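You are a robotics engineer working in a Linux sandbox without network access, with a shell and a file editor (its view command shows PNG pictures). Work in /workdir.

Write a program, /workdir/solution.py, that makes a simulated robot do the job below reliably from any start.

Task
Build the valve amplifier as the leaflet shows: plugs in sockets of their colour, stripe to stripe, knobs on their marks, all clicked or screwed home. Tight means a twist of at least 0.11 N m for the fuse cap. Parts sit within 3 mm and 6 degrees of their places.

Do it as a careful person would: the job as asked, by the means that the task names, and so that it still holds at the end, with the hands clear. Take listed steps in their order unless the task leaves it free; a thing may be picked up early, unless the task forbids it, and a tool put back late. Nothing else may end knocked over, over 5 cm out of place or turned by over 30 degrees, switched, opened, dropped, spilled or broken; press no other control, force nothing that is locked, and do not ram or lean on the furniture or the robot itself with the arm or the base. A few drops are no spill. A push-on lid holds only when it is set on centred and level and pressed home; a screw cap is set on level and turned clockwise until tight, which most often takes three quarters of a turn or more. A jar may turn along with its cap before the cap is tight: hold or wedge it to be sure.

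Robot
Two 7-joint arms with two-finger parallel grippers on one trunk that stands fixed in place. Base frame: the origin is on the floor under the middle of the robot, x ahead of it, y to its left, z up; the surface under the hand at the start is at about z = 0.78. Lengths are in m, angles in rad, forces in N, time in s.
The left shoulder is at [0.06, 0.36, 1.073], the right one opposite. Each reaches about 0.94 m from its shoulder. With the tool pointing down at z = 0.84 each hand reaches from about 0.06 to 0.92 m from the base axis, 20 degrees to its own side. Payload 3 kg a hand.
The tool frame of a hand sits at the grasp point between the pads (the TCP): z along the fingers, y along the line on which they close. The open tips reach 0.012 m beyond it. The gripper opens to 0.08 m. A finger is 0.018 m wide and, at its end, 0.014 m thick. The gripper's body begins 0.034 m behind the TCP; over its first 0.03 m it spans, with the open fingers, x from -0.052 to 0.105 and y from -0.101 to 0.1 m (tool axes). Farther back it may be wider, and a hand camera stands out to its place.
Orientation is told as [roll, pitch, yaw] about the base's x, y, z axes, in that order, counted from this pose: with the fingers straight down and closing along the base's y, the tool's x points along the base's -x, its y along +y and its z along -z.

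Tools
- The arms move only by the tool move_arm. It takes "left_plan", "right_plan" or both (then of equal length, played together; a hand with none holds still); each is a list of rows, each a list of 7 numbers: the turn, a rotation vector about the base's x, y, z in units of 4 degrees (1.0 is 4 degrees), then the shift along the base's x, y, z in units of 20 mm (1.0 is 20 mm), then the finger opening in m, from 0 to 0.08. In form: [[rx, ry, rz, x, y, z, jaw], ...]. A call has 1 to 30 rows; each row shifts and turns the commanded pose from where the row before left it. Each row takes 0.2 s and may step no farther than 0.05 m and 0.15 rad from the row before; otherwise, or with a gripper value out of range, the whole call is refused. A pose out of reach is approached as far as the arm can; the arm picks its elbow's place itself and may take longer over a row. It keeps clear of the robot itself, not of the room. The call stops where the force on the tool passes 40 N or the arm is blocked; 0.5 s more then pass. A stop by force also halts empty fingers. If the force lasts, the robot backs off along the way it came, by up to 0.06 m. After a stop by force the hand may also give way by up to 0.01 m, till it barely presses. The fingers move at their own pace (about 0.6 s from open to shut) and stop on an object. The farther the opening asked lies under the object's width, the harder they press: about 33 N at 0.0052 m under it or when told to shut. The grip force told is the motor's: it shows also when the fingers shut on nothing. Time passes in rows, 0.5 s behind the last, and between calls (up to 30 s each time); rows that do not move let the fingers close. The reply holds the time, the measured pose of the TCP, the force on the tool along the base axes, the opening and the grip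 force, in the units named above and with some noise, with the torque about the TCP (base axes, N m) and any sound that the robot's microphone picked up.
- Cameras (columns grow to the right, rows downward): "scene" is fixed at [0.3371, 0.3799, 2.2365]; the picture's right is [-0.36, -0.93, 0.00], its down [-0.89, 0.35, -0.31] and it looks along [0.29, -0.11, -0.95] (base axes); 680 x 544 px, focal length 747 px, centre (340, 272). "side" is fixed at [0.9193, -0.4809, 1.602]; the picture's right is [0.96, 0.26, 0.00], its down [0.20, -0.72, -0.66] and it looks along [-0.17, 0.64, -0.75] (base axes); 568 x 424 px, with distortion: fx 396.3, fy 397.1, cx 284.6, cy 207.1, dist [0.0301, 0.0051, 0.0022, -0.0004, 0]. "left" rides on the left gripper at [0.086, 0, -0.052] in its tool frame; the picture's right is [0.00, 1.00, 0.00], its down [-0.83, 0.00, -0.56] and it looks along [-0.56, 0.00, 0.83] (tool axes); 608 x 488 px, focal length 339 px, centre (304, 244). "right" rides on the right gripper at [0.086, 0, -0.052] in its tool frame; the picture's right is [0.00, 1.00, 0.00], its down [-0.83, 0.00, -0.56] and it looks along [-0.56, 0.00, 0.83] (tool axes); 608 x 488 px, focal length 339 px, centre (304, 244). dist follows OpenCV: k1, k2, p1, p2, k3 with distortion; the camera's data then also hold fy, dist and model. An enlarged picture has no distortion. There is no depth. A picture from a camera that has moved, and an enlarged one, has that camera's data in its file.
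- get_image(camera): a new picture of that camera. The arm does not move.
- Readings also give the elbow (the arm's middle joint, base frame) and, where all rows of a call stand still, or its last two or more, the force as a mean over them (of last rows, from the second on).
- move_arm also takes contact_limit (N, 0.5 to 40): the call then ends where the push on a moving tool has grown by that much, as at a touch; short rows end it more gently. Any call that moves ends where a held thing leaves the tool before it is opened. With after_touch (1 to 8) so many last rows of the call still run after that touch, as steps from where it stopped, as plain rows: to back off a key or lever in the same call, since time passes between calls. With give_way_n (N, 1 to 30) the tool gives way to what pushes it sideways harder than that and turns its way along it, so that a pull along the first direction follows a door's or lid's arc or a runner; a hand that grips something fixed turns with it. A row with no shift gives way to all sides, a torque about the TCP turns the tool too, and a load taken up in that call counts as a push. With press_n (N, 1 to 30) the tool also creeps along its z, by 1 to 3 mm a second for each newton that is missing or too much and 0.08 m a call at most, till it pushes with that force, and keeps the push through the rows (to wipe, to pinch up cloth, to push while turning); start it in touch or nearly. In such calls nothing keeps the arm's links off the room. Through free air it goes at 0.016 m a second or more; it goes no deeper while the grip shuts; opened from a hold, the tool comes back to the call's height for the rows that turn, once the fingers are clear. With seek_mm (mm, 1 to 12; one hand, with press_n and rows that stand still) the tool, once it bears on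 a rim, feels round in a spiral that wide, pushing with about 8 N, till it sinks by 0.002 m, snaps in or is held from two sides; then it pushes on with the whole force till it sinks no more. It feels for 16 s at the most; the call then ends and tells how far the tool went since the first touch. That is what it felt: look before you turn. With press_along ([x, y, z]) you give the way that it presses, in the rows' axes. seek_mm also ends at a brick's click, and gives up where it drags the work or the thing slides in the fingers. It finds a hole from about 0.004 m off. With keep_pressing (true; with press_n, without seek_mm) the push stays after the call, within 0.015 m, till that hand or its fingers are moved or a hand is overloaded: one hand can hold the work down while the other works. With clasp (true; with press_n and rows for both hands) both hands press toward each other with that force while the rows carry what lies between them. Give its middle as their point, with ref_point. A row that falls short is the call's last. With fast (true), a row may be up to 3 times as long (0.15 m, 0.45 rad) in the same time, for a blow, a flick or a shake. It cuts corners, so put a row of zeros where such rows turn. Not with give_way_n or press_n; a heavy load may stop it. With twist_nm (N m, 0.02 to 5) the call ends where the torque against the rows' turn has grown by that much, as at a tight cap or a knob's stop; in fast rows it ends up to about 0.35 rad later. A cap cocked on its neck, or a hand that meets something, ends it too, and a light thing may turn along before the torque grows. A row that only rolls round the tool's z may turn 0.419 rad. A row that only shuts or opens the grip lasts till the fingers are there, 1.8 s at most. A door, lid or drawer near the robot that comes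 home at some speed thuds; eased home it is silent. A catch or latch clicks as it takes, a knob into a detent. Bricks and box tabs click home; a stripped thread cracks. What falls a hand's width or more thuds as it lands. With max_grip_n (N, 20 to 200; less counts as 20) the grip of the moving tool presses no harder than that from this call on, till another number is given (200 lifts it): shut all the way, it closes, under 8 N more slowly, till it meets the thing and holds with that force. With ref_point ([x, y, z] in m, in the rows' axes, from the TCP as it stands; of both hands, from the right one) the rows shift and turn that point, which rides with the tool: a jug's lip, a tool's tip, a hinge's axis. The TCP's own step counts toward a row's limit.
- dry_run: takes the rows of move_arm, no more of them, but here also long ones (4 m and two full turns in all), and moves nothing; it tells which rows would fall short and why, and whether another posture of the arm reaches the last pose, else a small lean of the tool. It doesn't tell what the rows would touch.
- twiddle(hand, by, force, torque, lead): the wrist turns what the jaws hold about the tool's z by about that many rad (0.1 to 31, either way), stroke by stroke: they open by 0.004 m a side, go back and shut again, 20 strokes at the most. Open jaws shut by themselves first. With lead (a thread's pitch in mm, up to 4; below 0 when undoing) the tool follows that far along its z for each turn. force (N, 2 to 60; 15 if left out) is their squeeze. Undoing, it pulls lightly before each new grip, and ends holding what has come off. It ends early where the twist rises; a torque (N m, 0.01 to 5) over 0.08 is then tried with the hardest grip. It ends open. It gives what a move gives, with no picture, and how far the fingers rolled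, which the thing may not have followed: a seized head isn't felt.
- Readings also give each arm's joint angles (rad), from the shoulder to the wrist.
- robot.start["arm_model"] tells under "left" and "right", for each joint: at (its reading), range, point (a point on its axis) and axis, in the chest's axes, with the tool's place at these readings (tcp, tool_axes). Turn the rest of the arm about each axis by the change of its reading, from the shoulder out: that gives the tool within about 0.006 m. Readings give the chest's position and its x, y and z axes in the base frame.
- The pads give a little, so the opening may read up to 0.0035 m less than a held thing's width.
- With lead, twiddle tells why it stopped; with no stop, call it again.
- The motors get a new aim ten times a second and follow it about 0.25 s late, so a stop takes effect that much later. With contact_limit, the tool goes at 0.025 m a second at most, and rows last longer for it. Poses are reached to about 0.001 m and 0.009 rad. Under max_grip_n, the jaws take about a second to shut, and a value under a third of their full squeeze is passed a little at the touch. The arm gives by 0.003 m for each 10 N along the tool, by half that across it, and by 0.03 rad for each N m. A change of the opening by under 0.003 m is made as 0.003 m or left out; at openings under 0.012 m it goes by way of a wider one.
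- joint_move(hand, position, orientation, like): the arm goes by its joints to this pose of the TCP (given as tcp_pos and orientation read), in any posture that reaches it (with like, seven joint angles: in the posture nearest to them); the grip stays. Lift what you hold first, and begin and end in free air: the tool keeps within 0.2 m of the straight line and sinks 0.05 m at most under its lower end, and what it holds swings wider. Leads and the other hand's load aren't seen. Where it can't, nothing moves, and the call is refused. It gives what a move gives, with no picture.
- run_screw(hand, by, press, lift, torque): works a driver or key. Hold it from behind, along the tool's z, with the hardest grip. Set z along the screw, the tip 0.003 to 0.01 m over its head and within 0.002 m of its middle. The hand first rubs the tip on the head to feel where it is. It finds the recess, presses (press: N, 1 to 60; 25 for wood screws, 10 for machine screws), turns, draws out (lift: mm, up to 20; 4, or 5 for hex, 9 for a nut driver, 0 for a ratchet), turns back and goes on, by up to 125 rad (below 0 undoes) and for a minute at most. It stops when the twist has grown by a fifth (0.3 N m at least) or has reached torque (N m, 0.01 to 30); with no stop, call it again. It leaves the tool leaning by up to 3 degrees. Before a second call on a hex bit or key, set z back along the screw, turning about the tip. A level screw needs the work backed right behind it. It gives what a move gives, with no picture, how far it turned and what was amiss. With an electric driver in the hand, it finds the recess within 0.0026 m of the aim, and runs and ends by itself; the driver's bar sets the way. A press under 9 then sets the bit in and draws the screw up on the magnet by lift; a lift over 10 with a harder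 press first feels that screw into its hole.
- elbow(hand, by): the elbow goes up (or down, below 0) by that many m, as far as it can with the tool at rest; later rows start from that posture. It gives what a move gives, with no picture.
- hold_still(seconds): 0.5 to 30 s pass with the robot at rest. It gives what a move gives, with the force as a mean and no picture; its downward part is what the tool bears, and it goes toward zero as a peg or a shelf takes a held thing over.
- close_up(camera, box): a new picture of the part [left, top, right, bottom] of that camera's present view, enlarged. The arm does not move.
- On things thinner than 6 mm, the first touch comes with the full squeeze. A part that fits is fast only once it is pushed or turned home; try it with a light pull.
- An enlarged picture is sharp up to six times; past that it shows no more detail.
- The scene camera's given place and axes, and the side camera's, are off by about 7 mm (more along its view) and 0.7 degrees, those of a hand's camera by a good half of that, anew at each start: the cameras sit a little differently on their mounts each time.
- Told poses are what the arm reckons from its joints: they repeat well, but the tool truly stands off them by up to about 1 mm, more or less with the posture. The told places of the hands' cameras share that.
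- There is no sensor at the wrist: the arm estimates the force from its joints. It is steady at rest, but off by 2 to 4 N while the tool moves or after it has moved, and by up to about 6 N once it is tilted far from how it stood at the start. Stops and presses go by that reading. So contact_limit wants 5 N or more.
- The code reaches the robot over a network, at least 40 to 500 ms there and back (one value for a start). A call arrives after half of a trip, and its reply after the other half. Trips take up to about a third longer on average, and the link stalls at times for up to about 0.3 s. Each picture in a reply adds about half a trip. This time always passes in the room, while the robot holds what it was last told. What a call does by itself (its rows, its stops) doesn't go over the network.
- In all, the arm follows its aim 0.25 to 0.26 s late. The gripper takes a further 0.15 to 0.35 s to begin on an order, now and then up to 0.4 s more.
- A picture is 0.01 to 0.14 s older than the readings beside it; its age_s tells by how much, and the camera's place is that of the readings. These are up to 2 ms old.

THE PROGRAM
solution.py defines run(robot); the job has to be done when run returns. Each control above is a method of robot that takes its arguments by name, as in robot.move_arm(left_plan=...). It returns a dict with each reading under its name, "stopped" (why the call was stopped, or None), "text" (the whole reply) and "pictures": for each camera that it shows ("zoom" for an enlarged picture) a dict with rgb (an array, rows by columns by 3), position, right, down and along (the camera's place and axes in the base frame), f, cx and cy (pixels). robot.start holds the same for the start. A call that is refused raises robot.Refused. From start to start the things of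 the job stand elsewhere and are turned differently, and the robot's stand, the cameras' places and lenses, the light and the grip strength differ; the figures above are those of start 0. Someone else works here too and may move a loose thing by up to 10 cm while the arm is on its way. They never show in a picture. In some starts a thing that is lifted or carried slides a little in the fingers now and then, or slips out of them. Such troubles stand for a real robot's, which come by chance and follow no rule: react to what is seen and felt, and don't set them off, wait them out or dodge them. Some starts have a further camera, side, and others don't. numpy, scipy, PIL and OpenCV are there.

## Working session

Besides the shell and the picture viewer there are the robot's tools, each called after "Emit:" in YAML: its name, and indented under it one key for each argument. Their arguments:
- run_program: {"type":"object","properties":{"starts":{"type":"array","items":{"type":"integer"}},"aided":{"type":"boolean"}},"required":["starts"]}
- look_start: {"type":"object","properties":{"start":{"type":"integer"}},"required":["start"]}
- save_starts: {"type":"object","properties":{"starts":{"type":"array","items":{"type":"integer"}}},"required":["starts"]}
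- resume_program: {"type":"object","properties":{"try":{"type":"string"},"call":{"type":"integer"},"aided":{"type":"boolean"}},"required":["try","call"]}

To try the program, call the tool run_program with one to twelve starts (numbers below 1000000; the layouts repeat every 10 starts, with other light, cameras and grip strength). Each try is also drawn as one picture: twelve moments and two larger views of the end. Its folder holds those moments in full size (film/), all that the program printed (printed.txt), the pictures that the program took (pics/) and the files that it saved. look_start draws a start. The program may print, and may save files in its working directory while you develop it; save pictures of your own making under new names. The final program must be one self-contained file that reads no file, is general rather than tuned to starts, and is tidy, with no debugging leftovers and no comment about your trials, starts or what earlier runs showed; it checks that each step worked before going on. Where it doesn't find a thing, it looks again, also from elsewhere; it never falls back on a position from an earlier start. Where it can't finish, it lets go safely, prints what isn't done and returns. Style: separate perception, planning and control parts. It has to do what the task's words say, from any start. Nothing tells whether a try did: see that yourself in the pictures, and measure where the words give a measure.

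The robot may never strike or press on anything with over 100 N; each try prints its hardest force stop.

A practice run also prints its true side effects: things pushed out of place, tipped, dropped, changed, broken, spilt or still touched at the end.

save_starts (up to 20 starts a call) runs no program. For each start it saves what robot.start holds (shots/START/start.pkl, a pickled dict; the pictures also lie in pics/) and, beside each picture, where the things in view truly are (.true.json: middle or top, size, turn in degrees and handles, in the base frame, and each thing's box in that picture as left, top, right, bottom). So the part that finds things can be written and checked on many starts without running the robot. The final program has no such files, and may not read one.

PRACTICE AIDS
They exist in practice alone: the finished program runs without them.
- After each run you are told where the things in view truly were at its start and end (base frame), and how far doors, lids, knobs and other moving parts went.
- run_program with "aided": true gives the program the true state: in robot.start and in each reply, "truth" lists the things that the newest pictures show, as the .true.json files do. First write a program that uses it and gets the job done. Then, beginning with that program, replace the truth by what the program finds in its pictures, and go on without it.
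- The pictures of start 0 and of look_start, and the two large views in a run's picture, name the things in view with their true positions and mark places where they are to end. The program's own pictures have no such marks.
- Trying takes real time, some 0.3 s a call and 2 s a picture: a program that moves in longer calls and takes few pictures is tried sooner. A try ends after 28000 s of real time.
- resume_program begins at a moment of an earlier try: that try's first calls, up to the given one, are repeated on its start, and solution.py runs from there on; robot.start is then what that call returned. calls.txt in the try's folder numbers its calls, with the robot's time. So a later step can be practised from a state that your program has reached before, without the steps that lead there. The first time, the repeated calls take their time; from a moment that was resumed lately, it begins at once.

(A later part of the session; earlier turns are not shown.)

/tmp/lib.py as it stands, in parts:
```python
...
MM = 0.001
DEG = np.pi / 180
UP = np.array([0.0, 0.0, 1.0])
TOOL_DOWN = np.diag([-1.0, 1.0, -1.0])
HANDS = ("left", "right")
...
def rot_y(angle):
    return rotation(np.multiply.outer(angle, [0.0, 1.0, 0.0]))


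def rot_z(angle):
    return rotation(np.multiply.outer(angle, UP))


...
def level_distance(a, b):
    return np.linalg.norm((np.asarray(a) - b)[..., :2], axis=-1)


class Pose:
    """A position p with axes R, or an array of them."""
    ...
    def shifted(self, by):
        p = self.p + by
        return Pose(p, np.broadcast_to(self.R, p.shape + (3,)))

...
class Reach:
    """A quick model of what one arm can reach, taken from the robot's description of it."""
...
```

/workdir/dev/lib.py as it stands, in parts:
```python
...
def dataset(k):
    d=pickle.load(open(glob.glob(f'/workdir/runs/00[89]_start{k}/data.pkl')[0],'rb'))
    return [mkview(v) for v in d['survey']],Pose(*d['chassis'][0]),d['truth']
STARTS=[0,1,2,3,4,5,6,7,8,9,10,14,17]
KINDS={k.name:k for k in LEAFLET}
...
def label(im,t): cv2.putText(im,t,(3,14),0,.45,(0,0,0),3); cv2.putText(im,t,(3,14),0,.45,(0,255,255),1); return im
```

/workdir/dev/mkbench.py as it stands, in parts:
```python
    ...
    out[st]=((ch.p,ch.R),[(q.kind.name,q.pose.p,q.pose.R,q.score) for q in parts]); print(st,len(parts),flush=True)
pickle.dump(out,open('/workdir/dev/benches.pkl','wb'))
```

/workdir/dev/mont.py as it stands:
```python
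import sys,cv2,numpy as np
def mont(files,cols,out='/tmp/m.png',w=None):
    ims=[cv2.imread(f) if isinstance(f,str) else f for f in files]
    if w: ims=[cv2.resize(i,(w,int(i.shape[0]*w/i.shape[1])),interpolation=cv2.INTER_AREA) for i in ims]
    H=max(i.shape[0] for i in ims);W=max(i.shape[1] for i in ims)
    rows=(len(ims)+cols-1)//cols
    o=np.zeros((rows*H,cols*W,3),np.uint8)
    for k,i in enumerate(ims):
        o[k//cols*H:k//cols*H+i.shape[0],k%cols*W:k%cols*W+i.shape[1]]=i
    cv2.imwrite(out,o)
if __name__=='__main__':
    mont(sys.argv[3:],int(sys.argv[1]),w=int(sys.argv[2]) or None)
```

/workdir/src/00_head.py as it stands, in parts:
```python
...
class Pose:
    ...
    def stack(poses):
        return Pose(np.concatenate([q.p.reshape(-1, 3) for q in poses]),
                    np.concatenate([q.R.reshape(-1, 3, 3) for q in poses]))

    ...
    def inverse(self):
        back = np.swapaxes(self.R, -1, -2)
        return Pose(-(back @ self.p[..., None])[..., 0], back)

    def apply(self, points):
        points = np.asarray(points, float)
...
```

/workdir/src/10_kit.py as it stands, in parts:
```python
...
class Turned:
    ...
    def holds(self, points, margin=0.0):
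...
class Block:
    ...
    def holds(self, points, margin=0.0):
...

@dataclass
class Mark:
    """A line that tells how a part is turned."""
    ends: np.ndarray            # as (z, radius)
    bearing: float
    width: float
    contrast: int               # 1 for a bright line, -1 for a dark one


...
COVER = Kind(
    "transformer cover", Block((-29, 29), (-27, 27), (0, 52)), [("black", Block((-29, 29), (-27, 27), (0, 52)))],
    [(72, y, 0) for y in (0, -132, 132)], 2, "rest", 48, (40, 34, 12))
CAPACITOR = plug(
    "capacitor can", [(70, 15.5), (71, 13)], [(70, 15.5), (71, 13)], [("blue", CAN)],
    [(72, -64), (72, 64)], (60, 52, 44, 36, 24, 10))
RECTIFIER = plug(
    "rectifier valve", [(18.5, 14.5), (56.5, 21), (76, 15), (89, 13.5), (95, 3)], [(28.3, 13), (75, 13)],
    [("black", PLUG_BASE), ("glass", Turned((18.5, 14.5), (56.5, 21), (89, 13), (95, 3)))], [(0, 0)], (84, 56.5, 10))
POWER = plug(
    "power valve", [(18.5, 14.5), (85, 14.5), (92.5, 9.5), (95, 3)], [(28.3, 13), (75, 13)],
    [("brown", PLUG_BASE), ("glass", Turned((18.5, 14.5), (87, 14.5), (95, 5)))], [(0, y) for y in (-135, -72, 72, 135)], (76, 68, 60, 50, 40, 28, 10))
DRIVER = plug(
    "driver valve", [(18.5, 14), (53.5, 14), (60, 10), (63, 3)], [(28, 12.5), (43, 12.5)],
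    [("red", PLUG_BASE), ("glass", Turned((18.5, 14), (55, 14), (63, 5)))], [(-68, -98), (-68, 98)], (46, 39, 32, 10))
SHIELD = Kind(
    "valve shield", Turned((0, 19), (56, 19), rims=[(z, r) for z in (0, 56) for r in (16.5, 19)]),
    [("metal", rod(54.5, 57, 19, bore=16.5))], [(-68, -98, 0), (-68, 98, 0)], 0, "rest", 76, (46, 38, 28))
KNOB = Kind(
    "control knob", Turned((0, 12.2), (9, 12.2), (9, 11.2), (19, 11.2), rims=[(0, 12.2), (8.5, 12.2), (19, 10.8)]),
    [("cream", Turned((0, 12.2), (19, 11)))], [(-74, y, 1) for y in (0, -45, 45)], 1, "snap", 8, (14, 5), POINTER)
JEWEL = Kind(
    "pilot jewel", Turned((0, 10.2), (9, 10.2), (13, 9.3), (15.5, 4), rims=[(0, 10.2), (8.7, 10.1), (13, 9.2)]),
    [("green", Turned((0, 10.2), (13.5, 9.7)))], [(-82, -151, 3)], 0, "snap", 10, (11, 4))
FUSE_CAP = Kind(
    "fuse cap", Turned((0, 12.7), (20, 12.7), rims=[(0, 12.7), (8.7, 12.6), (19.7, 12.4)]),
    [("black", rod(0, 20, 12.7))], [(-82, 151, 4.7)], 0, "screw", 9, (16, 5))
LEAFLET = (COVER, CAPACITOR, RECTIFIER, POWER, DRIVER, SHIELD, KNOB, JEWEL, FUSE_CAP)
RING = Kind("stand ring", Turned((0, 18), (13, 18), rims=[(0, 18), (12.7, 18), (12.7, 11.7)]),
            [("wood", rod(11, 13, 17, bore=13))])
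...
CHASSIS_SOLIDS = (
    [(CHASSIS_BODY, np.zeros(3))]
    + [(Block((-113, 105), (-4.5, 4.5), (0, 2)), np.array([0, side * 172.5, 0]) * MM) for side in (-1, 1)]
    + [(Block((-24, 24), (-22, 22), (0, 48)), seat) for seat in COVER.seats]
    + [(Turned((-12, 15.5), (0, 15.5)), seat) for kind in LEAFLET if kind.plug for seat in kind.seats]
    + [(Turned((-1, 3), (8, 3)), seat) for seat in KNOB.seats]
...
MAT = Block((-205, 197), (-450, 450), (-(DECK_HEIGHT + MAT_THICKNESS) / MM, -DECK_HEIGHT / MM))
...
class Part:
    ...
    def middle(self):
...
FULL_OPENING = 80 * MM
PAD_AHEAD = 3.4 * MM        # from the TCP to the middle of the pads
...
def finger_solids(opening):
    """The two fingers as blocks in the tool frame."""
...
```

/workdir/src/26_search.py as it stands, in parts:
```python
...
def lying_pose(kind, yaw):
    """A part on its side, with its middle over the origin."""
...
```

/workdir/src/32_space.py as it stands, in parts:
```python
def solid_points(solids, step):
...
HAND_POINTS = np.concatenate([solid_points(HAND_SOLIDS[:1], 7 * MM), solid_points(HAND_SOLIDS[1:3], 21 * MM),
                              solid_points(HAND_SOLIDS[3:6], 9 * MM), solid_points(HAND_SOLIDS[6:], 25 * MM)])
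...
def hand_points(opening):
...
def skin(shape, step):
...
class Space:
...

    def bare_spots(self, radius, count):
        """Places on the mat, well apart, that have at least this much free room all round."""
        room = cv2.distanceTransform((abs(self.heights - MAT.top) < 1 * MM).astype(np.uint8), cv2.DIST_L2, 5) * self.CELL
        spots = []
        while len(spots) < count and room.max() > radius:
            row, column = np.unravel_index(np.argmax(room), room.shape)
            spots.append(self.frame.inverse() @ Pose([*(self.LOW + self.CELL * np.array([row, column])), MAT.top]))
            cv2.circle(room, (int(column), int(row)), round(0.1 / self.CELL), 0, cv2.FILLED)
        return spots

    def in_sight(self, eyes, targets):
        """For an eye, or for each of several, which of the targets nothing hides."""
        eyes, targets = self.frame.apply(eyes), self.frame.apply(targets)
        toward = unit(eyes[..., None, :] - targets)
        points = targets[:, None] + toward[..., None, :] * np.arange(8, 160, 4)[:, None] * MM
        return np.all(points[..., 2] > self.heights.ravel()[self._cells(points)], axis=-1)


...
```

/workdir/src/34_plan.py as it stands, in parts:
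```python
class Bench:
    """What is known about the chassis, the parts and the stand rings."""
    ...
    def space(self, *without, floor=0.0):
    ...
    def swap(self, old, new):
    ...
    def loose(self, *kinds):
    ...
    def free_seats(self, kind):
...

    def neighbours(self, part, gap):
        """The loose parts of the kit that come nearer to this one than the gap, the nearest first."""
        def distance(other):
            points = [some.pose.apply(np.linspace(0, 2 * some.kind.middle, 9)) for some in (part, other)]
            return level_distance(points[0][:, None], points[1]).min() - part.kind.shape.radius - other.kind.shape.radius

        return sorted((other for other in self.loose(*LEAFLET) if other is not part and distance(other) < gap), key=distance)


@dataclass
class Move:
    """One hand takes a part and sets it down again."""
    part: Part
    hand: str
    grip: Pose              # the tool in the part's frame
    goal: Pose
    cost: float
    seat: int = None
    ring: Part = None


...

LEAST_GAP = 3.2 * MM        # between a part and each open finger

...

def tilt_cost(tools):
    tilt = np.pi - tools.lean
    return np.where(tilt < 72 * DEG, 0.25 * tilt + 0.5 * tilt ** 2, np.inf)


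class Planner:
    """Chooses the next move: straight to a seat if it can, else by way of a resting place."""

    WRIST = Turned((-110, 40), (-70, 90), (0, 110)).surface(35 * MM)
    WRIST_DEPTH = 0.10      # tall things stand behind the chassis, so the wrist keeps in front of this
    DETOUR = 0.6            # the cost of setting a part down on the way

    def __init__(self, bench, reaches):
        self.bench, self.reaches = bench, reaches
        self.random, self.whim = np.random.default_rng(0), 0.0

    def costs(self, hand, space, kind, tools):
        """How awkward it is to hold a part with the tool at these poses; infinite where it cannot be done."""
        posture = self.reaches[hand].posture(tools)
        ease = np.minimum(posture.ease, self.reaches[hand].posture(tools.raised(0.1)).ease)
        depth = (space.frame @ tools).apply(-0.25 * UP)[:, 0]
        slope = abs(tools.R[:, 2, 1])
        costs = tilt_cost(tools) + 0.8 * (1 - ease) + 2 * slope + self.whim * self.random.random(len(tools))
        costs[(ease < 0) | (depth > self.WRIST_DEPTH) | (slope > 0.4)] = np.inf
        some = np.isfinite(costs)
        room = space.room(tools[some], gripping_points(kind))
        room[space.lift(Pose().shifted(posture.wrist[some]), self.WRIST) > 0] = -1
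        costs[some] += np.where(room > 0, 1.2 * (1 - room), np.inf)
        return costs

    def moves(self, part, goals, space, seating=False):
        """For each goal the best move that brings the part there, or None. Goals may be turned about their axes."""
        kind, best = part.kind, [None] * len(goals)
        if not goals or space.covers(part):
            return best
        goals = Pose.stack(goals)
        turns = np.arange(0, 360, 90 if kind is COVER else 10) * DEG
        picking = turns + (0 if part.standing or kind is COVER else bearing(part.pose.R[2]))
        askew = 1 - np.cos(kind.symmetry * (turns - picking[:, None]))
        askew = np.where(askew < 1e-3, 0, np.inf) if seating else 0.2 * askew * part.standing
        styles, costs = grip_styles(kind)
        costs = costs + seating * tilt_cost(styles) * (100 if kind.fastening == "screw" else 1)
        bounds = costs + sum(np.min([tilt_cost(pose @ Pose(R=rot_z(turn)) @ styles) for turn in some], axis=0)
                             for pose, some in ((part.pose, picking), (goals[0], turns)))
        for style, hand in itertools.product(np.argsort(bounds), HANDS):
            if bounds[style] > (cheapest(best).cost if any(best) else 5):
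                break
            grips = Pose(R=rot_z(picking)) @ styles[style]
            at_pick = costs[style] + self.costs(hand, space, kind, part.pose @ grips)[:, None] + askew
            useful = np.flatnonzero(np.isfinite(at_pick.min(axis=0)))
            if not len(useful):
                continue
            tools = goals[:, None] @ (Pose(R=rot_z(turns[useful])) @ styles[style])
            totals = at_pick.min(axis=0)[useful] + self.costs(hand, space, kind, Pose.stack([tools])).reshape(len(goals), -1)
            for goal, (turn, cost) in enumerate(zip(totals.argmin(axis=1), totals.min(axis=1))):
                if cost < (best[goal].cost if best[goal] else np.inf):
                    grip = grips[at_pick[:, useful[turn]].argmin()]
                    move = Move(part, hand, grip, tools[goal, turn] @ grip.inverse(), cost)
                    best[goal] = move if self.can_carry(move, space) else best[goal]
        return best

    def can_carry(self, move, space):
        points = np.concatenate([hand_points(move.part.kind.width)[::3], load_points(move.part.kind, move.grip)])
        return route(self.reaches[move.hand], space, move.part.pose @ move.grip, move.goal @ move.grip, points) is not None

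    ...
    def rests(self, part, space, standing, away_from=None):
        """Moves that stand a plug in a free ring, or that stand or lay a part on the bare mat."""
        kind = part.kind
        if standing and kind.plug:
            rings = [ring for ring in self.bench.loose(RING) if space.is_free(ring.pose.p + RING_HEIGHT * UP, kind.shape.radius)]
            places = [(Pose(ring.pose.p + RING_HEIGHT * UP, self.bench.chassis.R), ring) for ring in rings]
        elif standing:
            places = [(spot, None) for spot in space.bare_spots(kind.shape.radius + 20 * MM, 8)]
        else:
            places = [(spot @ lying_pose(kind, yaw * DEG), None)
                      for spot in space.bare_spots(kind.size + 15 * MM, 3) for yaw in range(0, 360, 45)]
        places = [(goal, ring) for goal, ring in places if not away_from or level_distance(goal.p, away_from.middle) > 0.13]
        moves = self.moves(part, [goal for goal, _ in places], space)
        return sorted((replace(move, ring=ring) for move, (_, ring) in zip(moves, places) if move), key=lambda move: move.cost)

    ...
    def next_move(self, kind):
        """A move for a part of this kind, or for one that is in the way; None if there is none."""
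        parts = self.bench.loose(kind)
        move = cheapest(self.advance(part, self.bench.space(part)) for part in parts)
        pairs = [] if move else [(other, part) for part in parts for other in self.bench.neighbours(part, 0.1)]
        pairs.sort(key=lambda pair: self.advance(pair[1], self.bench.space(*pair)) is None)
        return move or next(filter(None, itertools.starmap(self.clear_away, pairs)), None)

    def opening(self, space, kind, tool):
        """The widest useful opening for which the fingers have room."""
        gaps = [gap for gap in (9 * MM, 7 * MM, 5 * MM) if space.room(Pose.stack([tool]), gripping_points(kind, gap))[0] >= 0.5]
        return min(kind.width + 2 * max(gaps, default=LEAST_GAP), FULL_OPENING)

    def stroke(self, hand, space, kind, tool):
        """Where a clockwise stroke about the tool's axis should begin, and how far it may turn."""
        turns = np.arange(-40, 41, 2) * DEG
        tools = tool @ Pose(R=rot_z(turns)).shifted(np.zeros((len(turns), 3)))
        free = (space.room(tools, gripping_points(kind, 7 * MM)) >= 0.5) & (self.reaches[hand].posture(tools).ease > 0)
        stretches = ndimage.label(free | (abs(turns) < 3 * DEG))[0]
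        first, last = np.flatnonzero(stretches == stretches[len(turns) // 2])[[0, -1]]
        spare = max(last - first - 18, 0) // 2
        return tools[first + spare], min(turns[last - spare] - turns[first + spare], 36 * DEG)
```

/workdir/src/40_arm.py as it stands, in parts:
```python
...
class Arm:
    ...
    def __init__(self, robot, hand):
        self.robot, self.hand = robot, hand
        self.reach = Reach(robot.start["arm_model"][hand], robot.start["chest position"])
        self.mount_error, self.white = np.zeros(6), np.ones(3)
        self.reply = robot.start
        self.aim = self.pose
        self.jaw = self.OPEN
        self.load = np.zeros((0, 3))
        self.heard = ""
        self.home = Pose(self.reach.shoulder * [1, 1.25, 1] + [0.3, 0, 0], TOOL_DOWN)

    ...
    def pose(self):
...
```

```bash
cd /workdir/dev && cat > t_plan.py <<'E'
from lib import *
KINDS[RING.name]=RING
B=pickle.load(open('/workdir/dev/benches.pkl','rb'))
s=pickle.load(open('/workdir/shots/0/start.pkl','rb')); reaches={h:Reach(s['arm_model'][h],s['chest position']) for h in HANDS}
def mkbench(st):
    ch,parts=B[st]; b=Bench(Pose(*ch)); b.parts=[Part(KINDS[n],Pose(p,R),sc,marked=True) for n,p,R,sc in parts]; return b
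def desc(m): return '%s%s%s(%d/%d,%.1f)'%(m.part.kind.name[:3],m.hand[0].upper(),'>ring' if m.ring else '>mat' if m.seat is None else m.seat,180-(m.part.pose@m.grip).lean/DEG+.5,180-(m.goal@m.grip).lean/DEG+.5,m.cost)
def sim(b,verbose=True):
    P=Planner(b,reaches); o=[]; t=time.time(); ok=True
    for kind in LEAFLET:
        for i in range(16):
            if not b.free_seats(kind): break
            m=P.next_move(kind)
            if m is None: o.append('FAIL '+kind.name+str([q.middle.round(3) for q in b.loose(kind)])); ok=False; break
            o.append(desc(m))
            if kind is FUSE_CAP and m.seat is not None: o.append('stroke %.0f'%(P.stroke(m.hand,b.space(m.part),kind,m.goal@m.grip)[1]/DEG))
            b.swap(m.part,replace(m.part,pose=m.goal,seat=m.seat))
        else: o.append('LOOP'); ok=False
    if verbose: print('%.0fs'%(time.time()-t),*o,flush=True)
    return ok,o
if __name__=='__main__':
    for st in [int(a) for a in sys.argv[1:]] or STARTS[:10]:
        print(st,end=' '); sim(mkbench(st))
E
time python t_plan.py
```

```text
< truncated: earlier output is in /tmp/bash_jobs.1000/1eb0112296b3/stdout >
6, 0.568, 0.803])] valL1(1/0,0.3) valR0(2/0,0.7) conL>mat(0/0,3.7) conR0(50/50,3.1) conR1(10/10,1.6) conR>mat(0/0,1.8) conL2(10/10,1.2) pilR0(9/10,0.9) fusR>mat(11/10,1.0) fusL0(0/0,0.2) stroke 36
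1 71s traR1(21/20,0.8) recL>ring(0/0,0.0) traL2(11/10,0.8) valR>mat(0/0,0.0) conR>mat(10/10,0.7) FAIL transformer cover[array([ 0.832, -0.11 ,  0.814])] capL>ring(21/70,2.2) capL1(0/0,0.1) powL>ring(32/60,2.3) FAIL capacitor can[array([0.728, 0.354, 0.803])] recL0(0/0,0.0) powL1(0/0,0.0) powL>ring(32/60,3.4) powL2(0/0,0.0) powL>ring(22/70,3.4) powL3(0/0,0.0) driL>ring(33/60,1.3) FAIL power valve[array([0.842, 0.644, 0.795])] driL0(0/0,0.0) driL>ring(42/50,3.0) driL1(0/0,0.0) valL0(0/0,0.6) valL1(0/0,0.6) conR>mat(0/0,3.7) conR0(50/50,3.0) conR1(10/10,1.3) conR>mat(1/0,1.8) conL2(10/10,1.1) pilR0(9/10,0.9) fusR>mat(3/0,1.3) fusL0(0/0,0.7) stroke 10
2 59s traL2(2/0,0.3) traR>mat(50/50,3.5) traL0(10/10,0.4) FAIL transformer cover[array([0.903, 0.246, 0.813])] capL1(1/0,0.2) capL>ring(23/70,4.4) capL0(10/10,0.3) recL0(1/0,0.0) powL>ring(41/50,1.6) powL1(0/0,0.0) powL>ring(17/70,2.3) powL2(0/0,0.0) powL>ring(20/70,2.9) powL3(0/0,0.0) powL>ring(30/60,3.5) powL0(10/10,0.2) driL>ring(33/50,1.9) driL0(0/0,0.0) driL>ring(22/70,3.7) driL1(0/0,0.0) valR0(1/0,0.6) valR>mat(0/0,1.2) valL1(0/0,0.6) conR0(49/50,3.3) conR>mat(1/0,1.6) conR1(10/10,1.0) conL2(9/10,1.5) pilL0(9/10,1.0) fusL0(2/0,1.0) stroke 12
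3 64s traR1(22/20,1.1) traL2(39/40,2.3) FAIL transformer cover[array([ 0.846, -0.03 ,  0.806])] capL1(11/10,0.3) powL>ring(35/60,1.1) recL>ring(0/0,0.0) FAIL capacitor can[array([0.82 , 0.391, 0.804])] recL0(0/0,0.0) powL2(0/0,0.0) powL>ring(29/60,2.0) powL3(0/0,0.0) powR>ring(50/40,2.3) powL1(10/10,0.2) FAIL power valve[array([0.804, 0.579, 0.795])] driL>mat(39/41,4.7) driL>ring(20/70,1.8) driL0(0/0,0.0) driL>mat(34/31,5.5) driL>ring(20/70,1.8) driL1(0/0,0.0) valR0(0/0,0.6) valR1(21/20,1.1) conL0(49/50,3.7) conR1(10/10,1.1) conR>mat(8/10,1.8) conR2(10/10,1.0) pilL0(2/0,0.8) fusR>mat(12/10,2.2) fusL0(0/0,0.9) stroke 10
4 99s traR1(4/10,0.5) traR>mat(20/20,2.1) traR0(20/20,0.7) recL>ring(14/70,2.1) FAIL transformer cover[array([0.902, 0.161, 0.813])] capR>ring(40/50,4.2) capL1(20/20,0.4) capL>mat(30/22,6.2) capL>ring(22/70,4.7) capL0(30/30,1.1) recL0(10/10,0.2) powL>ring(51/50,2.0) powL2(0/0,0.0) powR>ring(20/70,2.2) powL3(0/0,0.0) powR>ring(30/60,2.7) powL1(20/20,0.4) powL>mat(22/20,3.6) powL>ring(20/70,2.6) powL0(30/30,0.8) driL>ring(42/50,1.8) driL1(0/0,0.0) driL>mat(21/22,5.1) driL>ring(22/70,2.9) driL0(10/10,0.2) valR0(0/0,0.6) valR1(10/10,0.8) conL0(49/50,3.4) conR>mat(2/0,1.6) conR1(10/10,1.0) conR>mat(8/10,1.7) conR2(10/10,1.0) pilL0(10/10,1.2) fusR0(2/0,1.3) stroke 14
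5 82s traR1(11/10,0.9) traR0(19/20,1.4) FAIL transformer cover[array([0.9  , 0.09 , 0.811])] capL>ring(23/70,3.6) capL1(20/20,0.4) capL>ring(40/50,4.0) capR0(10/10,0.4) recL0(10/10,0.2) powR>ring(23/70,2.3) powL2(0/0,0.0) powL>mat(29/30,3.3) powL>ring(40/50,1.7) powL3(0/0,0.0) powL>ring(22/70,3.6) powL1(20/20,0.4) driL>ring(36/60,1.2) driL>ring(0/0,0.0) driL>ring(0/0,0.0) driL>ring(0/0,0.0) driL>ring(0/0,0.0) driL>ring(0/0,0.0) driL>ring(0/0,0.0) driL>ring(0/0,0.0) driL>ring(0/0,0.0) LOOP driL1(0/0,0.0) FAIL driver valve[array([0.576, 0.109, 0.802])] valR0(1/0,0.0) valR1(11/10,0.8) conR>mat(2/0,3.8) conL0(50/50,2.9) conR1(9/10,1.1) conR2(7/10,1.6) pilR0(1/0,0.7) fusR0(2/0,1.7) stroke 12
6 54s traL2(1/0,0.3) traL0(9/10,0.5) traR1(22/20,0.7) capL>mat(20/20,3.8) capL>ring(20/70,2.0) capL1(10/10,0.2) capR>ring(23/70,4.5) capL0(30/30,0.8) driL>ring(22/70,1.4) FAIL rectifier valve[array([0.684, 0.296, 0.808])] powL>ring(21/70,2.3) powL2(0/0,0.0) powL>ring(26/70,4.1) powL3(0/0,0.0) powL>mat(22/20,4.4) powL>ring(20/70,1.9) powL1(0/0,0.1) FAIL power valve[array([0.822, 0.469, 0.803])] driL0(0/0,0.0) FAIL driver valve[array([0.684, 0.511, 0.803])] valR1(20/20,0.4) valR0(1/0,0.6) conR0(8/10,0.5) conR1(1/0,0.3) conR2(10/10,0.5) pilR0(8/10,1.0) fusR>mat(9/10,1.0) fusL0(0/0,0.2) stroke 36
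Still running in the background as job /tmp/bash_jobs.1000/1eb0112296b3 (pid 2782)./workdir/src/34_plan.py:114: RuntimeWarning: invalid value encountered in multiply
  costs = costs + seating * tilt_cost(styles) * (100 if kind.fastening == "screw" else 1)
```

```bash
cd /workdir/dev && cat /tmp/bash_jobs.1000/1eb0112296b3/stdout | cut -c1-900 | sed -n '1p;8,10p'; kill -- -$(cat /tmp/bash_jobs.1000/1eb0112296b3/pid); cat > top.py <<'E'
from t_plan import *
def top(b,k=1.0,extra=None):
    im=np.full((int(520*k),int(1000*k),3),200,np.uint8); inv=b.chassis.inverse()
    px=lambda P:np.stack([(0.5-P[...,1])*1000*k,(0.26-P[...,0])*1000*k],-1)
    def poly(P,c): h=cv2.convexHull(px(P).astype(np.int32)); cv2.fillConvexPoly(im,h,c); cv2.polylines(im,[h],True,(0,0,0))
    poly(MAT.hull,(120,160,120))
    for s,p in CHASSIS_SOLIDS: poly(s.hull+p,(170,170,170))
    col={RING:(80,160,220),COVER:(40,40,40),CAPACITOR:(255,80,0),RECTIFIER:(90,90,90),POWER:(20,60,120),DRIVER:(0,0,255),SHIELD:(230,230,230),KNOB:(180,240,250),JEWEL:(0,200,0),FUSE_CAP:(0,0,0)}
    for q in sorted(b.parts,key=lambda q:q.middle[2]):
        P=(inv@q.pose); poly(P.apply(q.kind.shape.hull),col[q.kind])
        if q.kind.plug: cv2.circle(im,tuple(px(P.p).astype(int).tolist()),3,(255,255,255),-1)
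    if extra is not None:
        for p in px(inv.apply(extra)).astype(int): cv2.circle(im,tuple(p.tolist()),1,(255,0,255))
    return im
if __name__=='__main__':
    ims=[label(top(mkbench(st),.75),str(st)) for st in range(10)]
    cv2.imwrite('/tmp/m.png',np.vstack([np.hstack(ims[i:i+2]) for i in range(0,10,2)]))
E
python top.py
```

```text
0 96s traR>mat(1/0,1.0) traL2(0/0,0.3) FAIL transformer cover[array([0.899, 0.206, 0.805]), array([0.856, 0.235, 0.806])] capL>ring(28/60,2.0) capL1(0/0,0.0) capL>ring(41/50,3.4) capL0(10/10,0.2) recL>mat(23/20,3.3) recL>ring(40/50,1.6) recL0(0/0,0.0) powL>ring(40/50,1.6) powL0(0/0,0.0) powL>ring(29/60,2.2) powL2(0/0,0.0) powL>ring(22/70,3.6) powL1(0/0,0.0) powL>mat(24/20,3.6) powL>ring(20/70,2.0) powL3(0/0,0.0) driL>mat(23/20,2.2) driL>ring(40/50,1.7) driL0(0/0,0.0) FAIL driver valve[array([0.716, 0.568, 0.803])] valL1(1/0,0.3) valR0(2/0,0.7) conL>mat(0/0,3.7) conR0(50/50,3.1) conR1(10/10,1.6) conR>mat(0/0,1.8) conL2(10/10,1.2) pilR0(9/10,0.9) fusR>mat(11/10,1.0) fusL0(0/0,0.2) stroke 36
```

View /tmp/m.png

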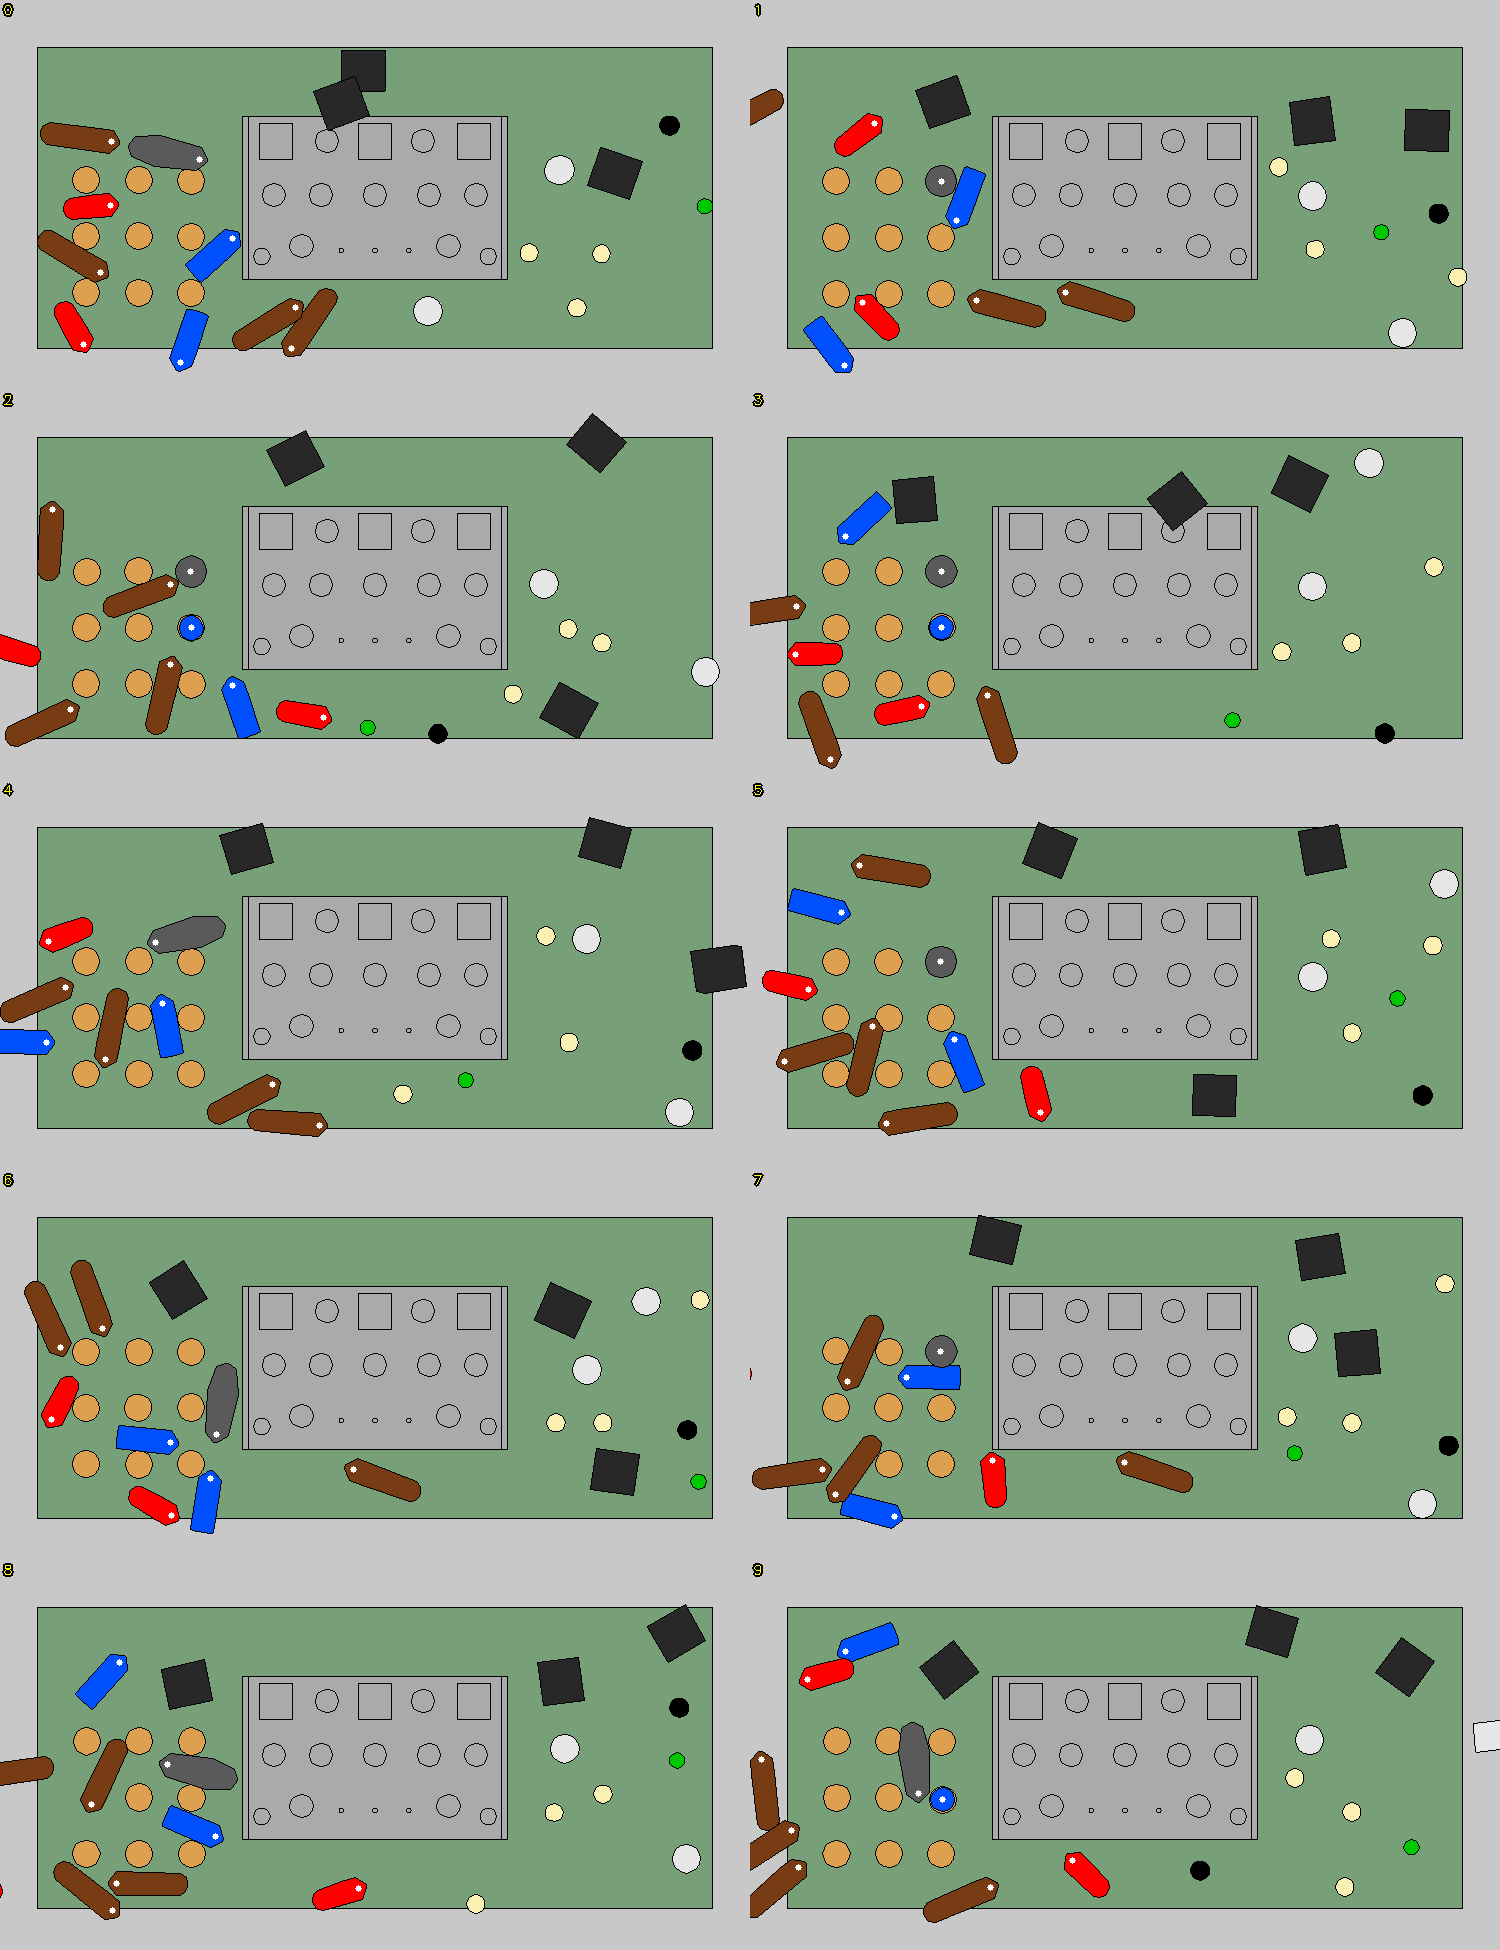

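```bash
cd /workdir && cat > dev/ed.py <<'E'
def sub(f,a,b,n=1):
    f='/workdir/src/'+f if '/' not in f else f
    s=open(f).read(); assert a in s,(f,a); open(f,'w').write(s.replace(a,b) if n==0 else s.replace(a,b,n))
def between(f,a,b,new):
    f='/workdir/src/'+f if '/' not in f else f
    s=open(f).read(); i=s.index(a); j=s.index(b,i) if b else len(s); open(f,'w').write(s[:i]+new+s[j:])
E
cd dev && python - <<'E'
from ed import *
f='34_plan.py'
between(f,'LEAST_GAP =','def tilt_cost','''LEAST_GAP = 2.5 * MM        # between a part and each open finger


@cache
def gripping_points(width, gap=LEAST_GAP):
    """The hand, with the fingers both on a part and open."""
    return np.concatenate([hand_points(width + 2 * gap), solid_points(finger_solids(width)[:2], 6.5 * MM)])


@cache
def grip_styles(kind):
    """Tool poses in a part's frame that pinch it along its y axis, with the widths held and their costs."""
    tilt, rank, shallow, aside = (a.ravel() for a in np.meshgrid(
        np.arange(-180, 180, 10 if kind.plug else 5) * DEG, range(len(kind.grip_heights)),
        np.array([0, 2.5, 5, 7.5, 9.5]) * MM, np.array([0, -14, 14] if kind is COVER else [0]) * MM))
    axes, pads = rot_y(tilt) @ TOOL_DOWN, np.column_stack([aside, 0 * aside, kind.grip_heights[rank]])
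    grips = Pose(pads - (PAD_AHEAD + shallow)[:, None] * axes[..., 2], axes)
    sound = (kind.shape.holds(grips.apply([0, 0.3 * kind.width, 7.5 * MM]))
             & ~kind.shape.holds(grips.apply(HAND_POINTS), 4 * MM).any(axis=1))
    points = skin(kind.shape, 1 * MM)
    widths = np.array([np.ptp(points[abs(points[:, 2] - height) < 10 * MM, 0]) for height in kind.grip_heights]).round(3)
    costs = 0.06 * rank + 0.015 * (shallow / MM) ** 2 + 15 * abs(aside)
    return grips[sound], widths[rank[sound]], costs[sound]


''')
sub(f,'''    goal: Pose
''','''    width: float
    goal: Pose
''')
sub(f,'''    WRIST_DEPTH = 0.10      # tall things stand behind the chassis, so the wrist keeps in front of this
''','''    LAMP_CORNER = np.array([0.10, 0.21])    # the wrist keeps out of the quarter that begins here
''')
sub(f,'def costs(self, hand, space, kind, tools)','def costs(self, hand, space, width, tools)')
sub(f,'''        depth = (space.frame @ tools).apply(-0.25 * UP)[:, 0]
''','''        at_lamp = np.all((space.frame @ tools).apply(-0.25 * UP)[:, :2] > self.LAMP_CORNER, axis=1)
''')
sub(f,'(depth > self.WRIST_DEPTH) | (slope > 0.4)','at_lamp | (slope > 0.55)')
sub(f,'gripping_points(kind))','gripping_points(width))')
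sub(f,'''        styles, costs = grip_styles(kind)
        costs = costs + seating * tilt_cost(styles) * (100 if kind.fastening == "screw" else 1)
''','''        styles, widths, costs = grip_styles(kind)
        if seating:
            costs = costs + tilt_cost(styles) * (1000 if kind.fastening == "screw" else 1)
''')
sub(f,'self.costs(hand, space, kind, part.pose @ grips)','self.costs(hand, space, widths[style], part.pose @ grips)')
sub(f,'''            totals = at_pick.min(axis=0)[useful] + self.costs(hand, space, kind, Pose.stack([tools])).reshape(len(goals), -1)
''','''            at_goal = self.costs(hand, space, widths[style], Pose.stack([tools])).reshape(len(goals), -1)
            totals = at_pick.min(axis=0)[useful] + at_goal
''')
sub(f,'Move(part, hand, grip, tools','Move(part, hand, grip, widths[style], tools')
sub(f,'hand_points(move.part.kind.width)','hand_points(move.width)')
between(f,'''    def neighbours(self''','@dataclass','''    def neighbours(self, part, gap):
        """The loose parts of the kit that come nearer to this one than the gap, the nearest first."""
        gaps = {other: gap_between(part, other) for other in self.loose(*LEAFLET) if other is not part}
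        return sorted((other for other in gaps if gaps[other] < gap), key=gaps.get)


def gap_between(a, b):
    spines = [part.pose.apply(np.linspace(0, 2 * part.kind.middle, 9)) for part in (a, b)]
    return level_distance(spines[0][:, None], spines[1]).min() - a.kind.shape.radius - b.kind.shape.radius


''')
between(f,'''        elif standing:
            places''','''        moves = self.moves(part, [goal''','''        elif standing:
            places = [(spot, None) for spot in space.bare_spots(kind.shape.radius + 20 * MM, 4 * wishes)]
        else:
            places = [(spot @ lying_pose(kind, yaw * DEG), None)
                      for spot in space.bare_spots(kind.size + 15 * MM, wishes) for yaw in range(0, 360, 45)]
        if away_from:
            places = [(goal, ring) for goal, ring in places if gap_between(replace(part, pose=goal), away_from) > self.NEAR]
''')
sub(f,'''        kind = part.kind
        if standing and kind.plug''','''        kind, wishes = part.kind, [part.middle, self.BETWEEN_ARMS]
        if standing and kind.plug''')
sub(f,'''    DETOUR = ''','''    BETWEEN_ARMS = np.array([0.6, 0.0, 0.0])
    NEAR = 0.09             # a part within this distance may be in the hand's way
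    DETOUR = ''')
sub(f,'neighbours(part, 0.1)','neighbours(part, self.NEAR)')
between(f,'''    def opening(self''','''    def stroke''','''    def opening(self, space, width, tool):
        """The widest useful opening for which the fingers have room."""
        gaps = [gap for gap in (9 * MM, 6 * MM, 4 * MM) if space.room(Pose.stack([tool]), gripping_points(width, gap))[0] >= 0.5]
        return min(width + 2 * max(gaps, default=LEAST_GAP), FULL_OPENING)

''')
sub(f,'gripping_points(kind, 7 * MM)','gripping_points(kind.width, 7 * MM)')
between('32_space.py','    def bare_spots','    def in_sight','''    def bare_spots(self, radius, wishes):
        """For each wished place the nearest other spot on the mat that has this much free room all round."""
        room = cv2.distanceTransform((abs(self.heights - MAT.top) < 1 * MM).astype(np.uint8), cv2.DIST_L2, 5) * self.CELL
        cells = 5 * np.argwhere(room[::5, ::5] > radius)
        places = self.frame.inverse() @ Pose().shifted(np.insert(self.LOW + self.CELL * cells, 2, MAT.top, axis=1))
        costs, spots = -2 * np.minimum(room[tuple(cells.T)], radius + 30 * MM), []
        for wish in wishes:
            if np.isfinite(costs).any():
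                spots.append(places[np.argmin(costs + level_distance(places.p, wish))])
                costs[level_distance(places.p, spots[-1].p) < 60 * MM] = np.inf
        return spots

''')
k='10_kit.py'
sub(k,'(60, 52, 44, 36, 24, 10)','(60, 52, 66, 44, 36, 28, 20, 12, 4)')
sub(k,'(84, 56.5, 10)','(84, 56.5, 10, 3)')
sub(k,'(76, 68, 60, 50, 40, 28, 10)','(76, 68, 83, 60, 52, 44, 36, 28, 10, 3)')
sub(k,'(46, 39, 32, 10)','(46, 39, 52, 32, 10, 3)')
sub(k,'(16, 5))','(20, 5))')
sub(k,'(40, 34, 12)','(40, 12)')
E
cat > fixb.py <<'E'
from lib import *
B=pickle.load(open('benches.pkl','rb')); lab=pickle.load(open('labels.pkl','rb'))
for st in B:
    ch,parts=B[st]
    parts=[p for p in parts if p[0]!=COVER.name]
    T=dataset(st)[2]
    for t in T:
        if t['name']==COVER.name:
            l=[x for x in lab[st] if np.allclose(x[4],t['centre'])]
            parts.append((COVER.name,np.array(t['centre'])-COVER.middle,rot_z((t['yaw']+90)*DEG),.5) if t['tilt']<3 else l[0][:4])
    B[st]=(ch,parts)
pickle.dump(B,open('benches.pkl','wb'))
E
python fixb.py; export OMP_NUM_THREADS=1 OPENBLAS_NUM_THREADS=1; (timeout 560 python t_plan.py 0 1 2 3 4 > /tmp/a.txt &  timeout 560 python t_plan.py 5 6 7 8 9 > /tmp/b.txt; wait); cat /tmp/a.txt /tmp/b.txt
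```

```text
0 230s traR1(25/25,1.2) traR>mat(40/40,3.1) traL2(0/0,0.2) FAIL transformer cover[array([0.893, 0.197, 0.814])] capL>ring(28/60,2.0) capL1(0/0,0.0) capL>ring(41/50,2.9) capL0(10/10,0.2) recL>ring(23/70,3.5) recL0(0/0,0.0) powL>ring(40/50,1.6) powL0(0/0,0.0) powL>ring(29/60,2.0) powL2(0/0,0.0) powL>ring(22/70,3.4) powL1(0/0,0.0) powL>ring(24/70,4.7) powL3(0/0,0.0) driL>ring(53/40,3.3) driL0(0/0,0.0) driL>ring(21/70,3.9) driL1(0/0,0.0) valL0(1/0,0.6) valR>mat(3/5,1.3) valL1(0/0,0.6) conR>mat(0/0,2.8) conR0(45/45,2.2) conR1(15/15,1.6) conR>mat(0/0,1.8) conL2(10/10,1.2) pilR0(9/10,0.9) fusR>mat(6/5,1.0) fusL0(0/0,0.3) stroke 18
1 236s traR1(20/20,0.8) traL2(5/5,0.9) traR>mat(25/25,2.4) traL0(5/5,0.3) capL>ring(41/50,2.1) capL1(0/0,0.1) capL>mat(30/31,9.0) capL>ring(20/70,4.8) capL0(10/10,0.2) recL0(0/0,0.0) powL>ring(32/60,2.7) powL1(0/0,0.0) powL>ring(23/70,3.0) powL2(0/0,0.0) powL>ring(22/70,3.3) powL3(0/0,0.0) powL>ring(30/70,5.6) powL0(10/10,0.2) driL>ring(33/60,1.9) driL0(0/0,0.0) driL>ring(42/50,2.6) driL1(0/0,0.0) valR0(0/0,0.6) valL1(0/0,0.6) conL>mat(0/0,3.2) conR0(45/45,2.6) conR>mat(6/5,1.6) conR1(10/10,1.0) conR>mat(20/20,2.1) conL2(10/10,1.1) pilR0(4/5,0.9) fusR>mat(3/0,0.9) fusL0(0/0,0.3) stroke 18
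5 227s traR0(20/20,0.9) traR1(10/10,0.9) FAIL transformer cover[array([0.9  , 0.09 , 0.814])] capL>ring(23/70,3.4) capL1(20/20,0.4) capR>ring(20/70,4.4) capL0(30/30,0.9) recL0(10/10,0.2) powR>ring(23/70,2.3) powL2(0/0,0.0) powL>ring(22/70,3.3) powL3(0/0,0.0) powL>mat(1/0,3.5) powL>ring(40/50,2.0) powR0(10/10,0.3) powL>ring(39/50,3.6) powR1(10/10,0.4) driL>ring(46/50,1.8) driL1(0/0,0.0) driR>mat(7/10,1.9) driR>ring(30/60,1.9) driL0(10/10,0.2) valR0(1/0,0.6) valR1(11/10,0.8) conR>mat(3/0,3.4) conR0(45/45,2.7) conR1(9/10,1.1) conR2(8/10,1.0) pilR0(4/5,0.9) fusR>mat(8/10,1.1) fusL0(0/0,0.3) stroke 18
6 216s traL2(5/5,0.3) traL0(10/10,0.5) traR1(15/15,0.5) capR>ring(45/50,3.6) capL1(10/10,0.2) capL>ring(40/50,3.9) capL0(20/20,0.4) recL>mat(32/22,7.9) recL>ring(22/70,3.0) recL0(0/0,0.0) powL>mat(1/0,2.2) powL>ring(20/70,1.8) powL2(0/0,0.0) powL>ring(21/70,2.3) powL3(0/0,0.0) powL>mat(9/14,2.5) powL>ring(40/50,1.8) powL1(0/0,0.1) powL>ring(26/70,3.9) powL0(10/10,0.2) driL>ring(42/50,2.0) driL0(0/0,0.0) driL>ring(24/70,3.7) driL1(0/0,0.0) valR0(0/0,0.6) valR1(16/15,1.0) conR>mat(0/0,3.0) conR0(45/45,2.4) conR1(10/10,1.0) conR>mat(2/0,1.7) conL2(10/10,1.0) pilR0(5/5,1.0) fusR>mat(4/5,1.0) fusL0(0/0,0.3) stroke 18
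```

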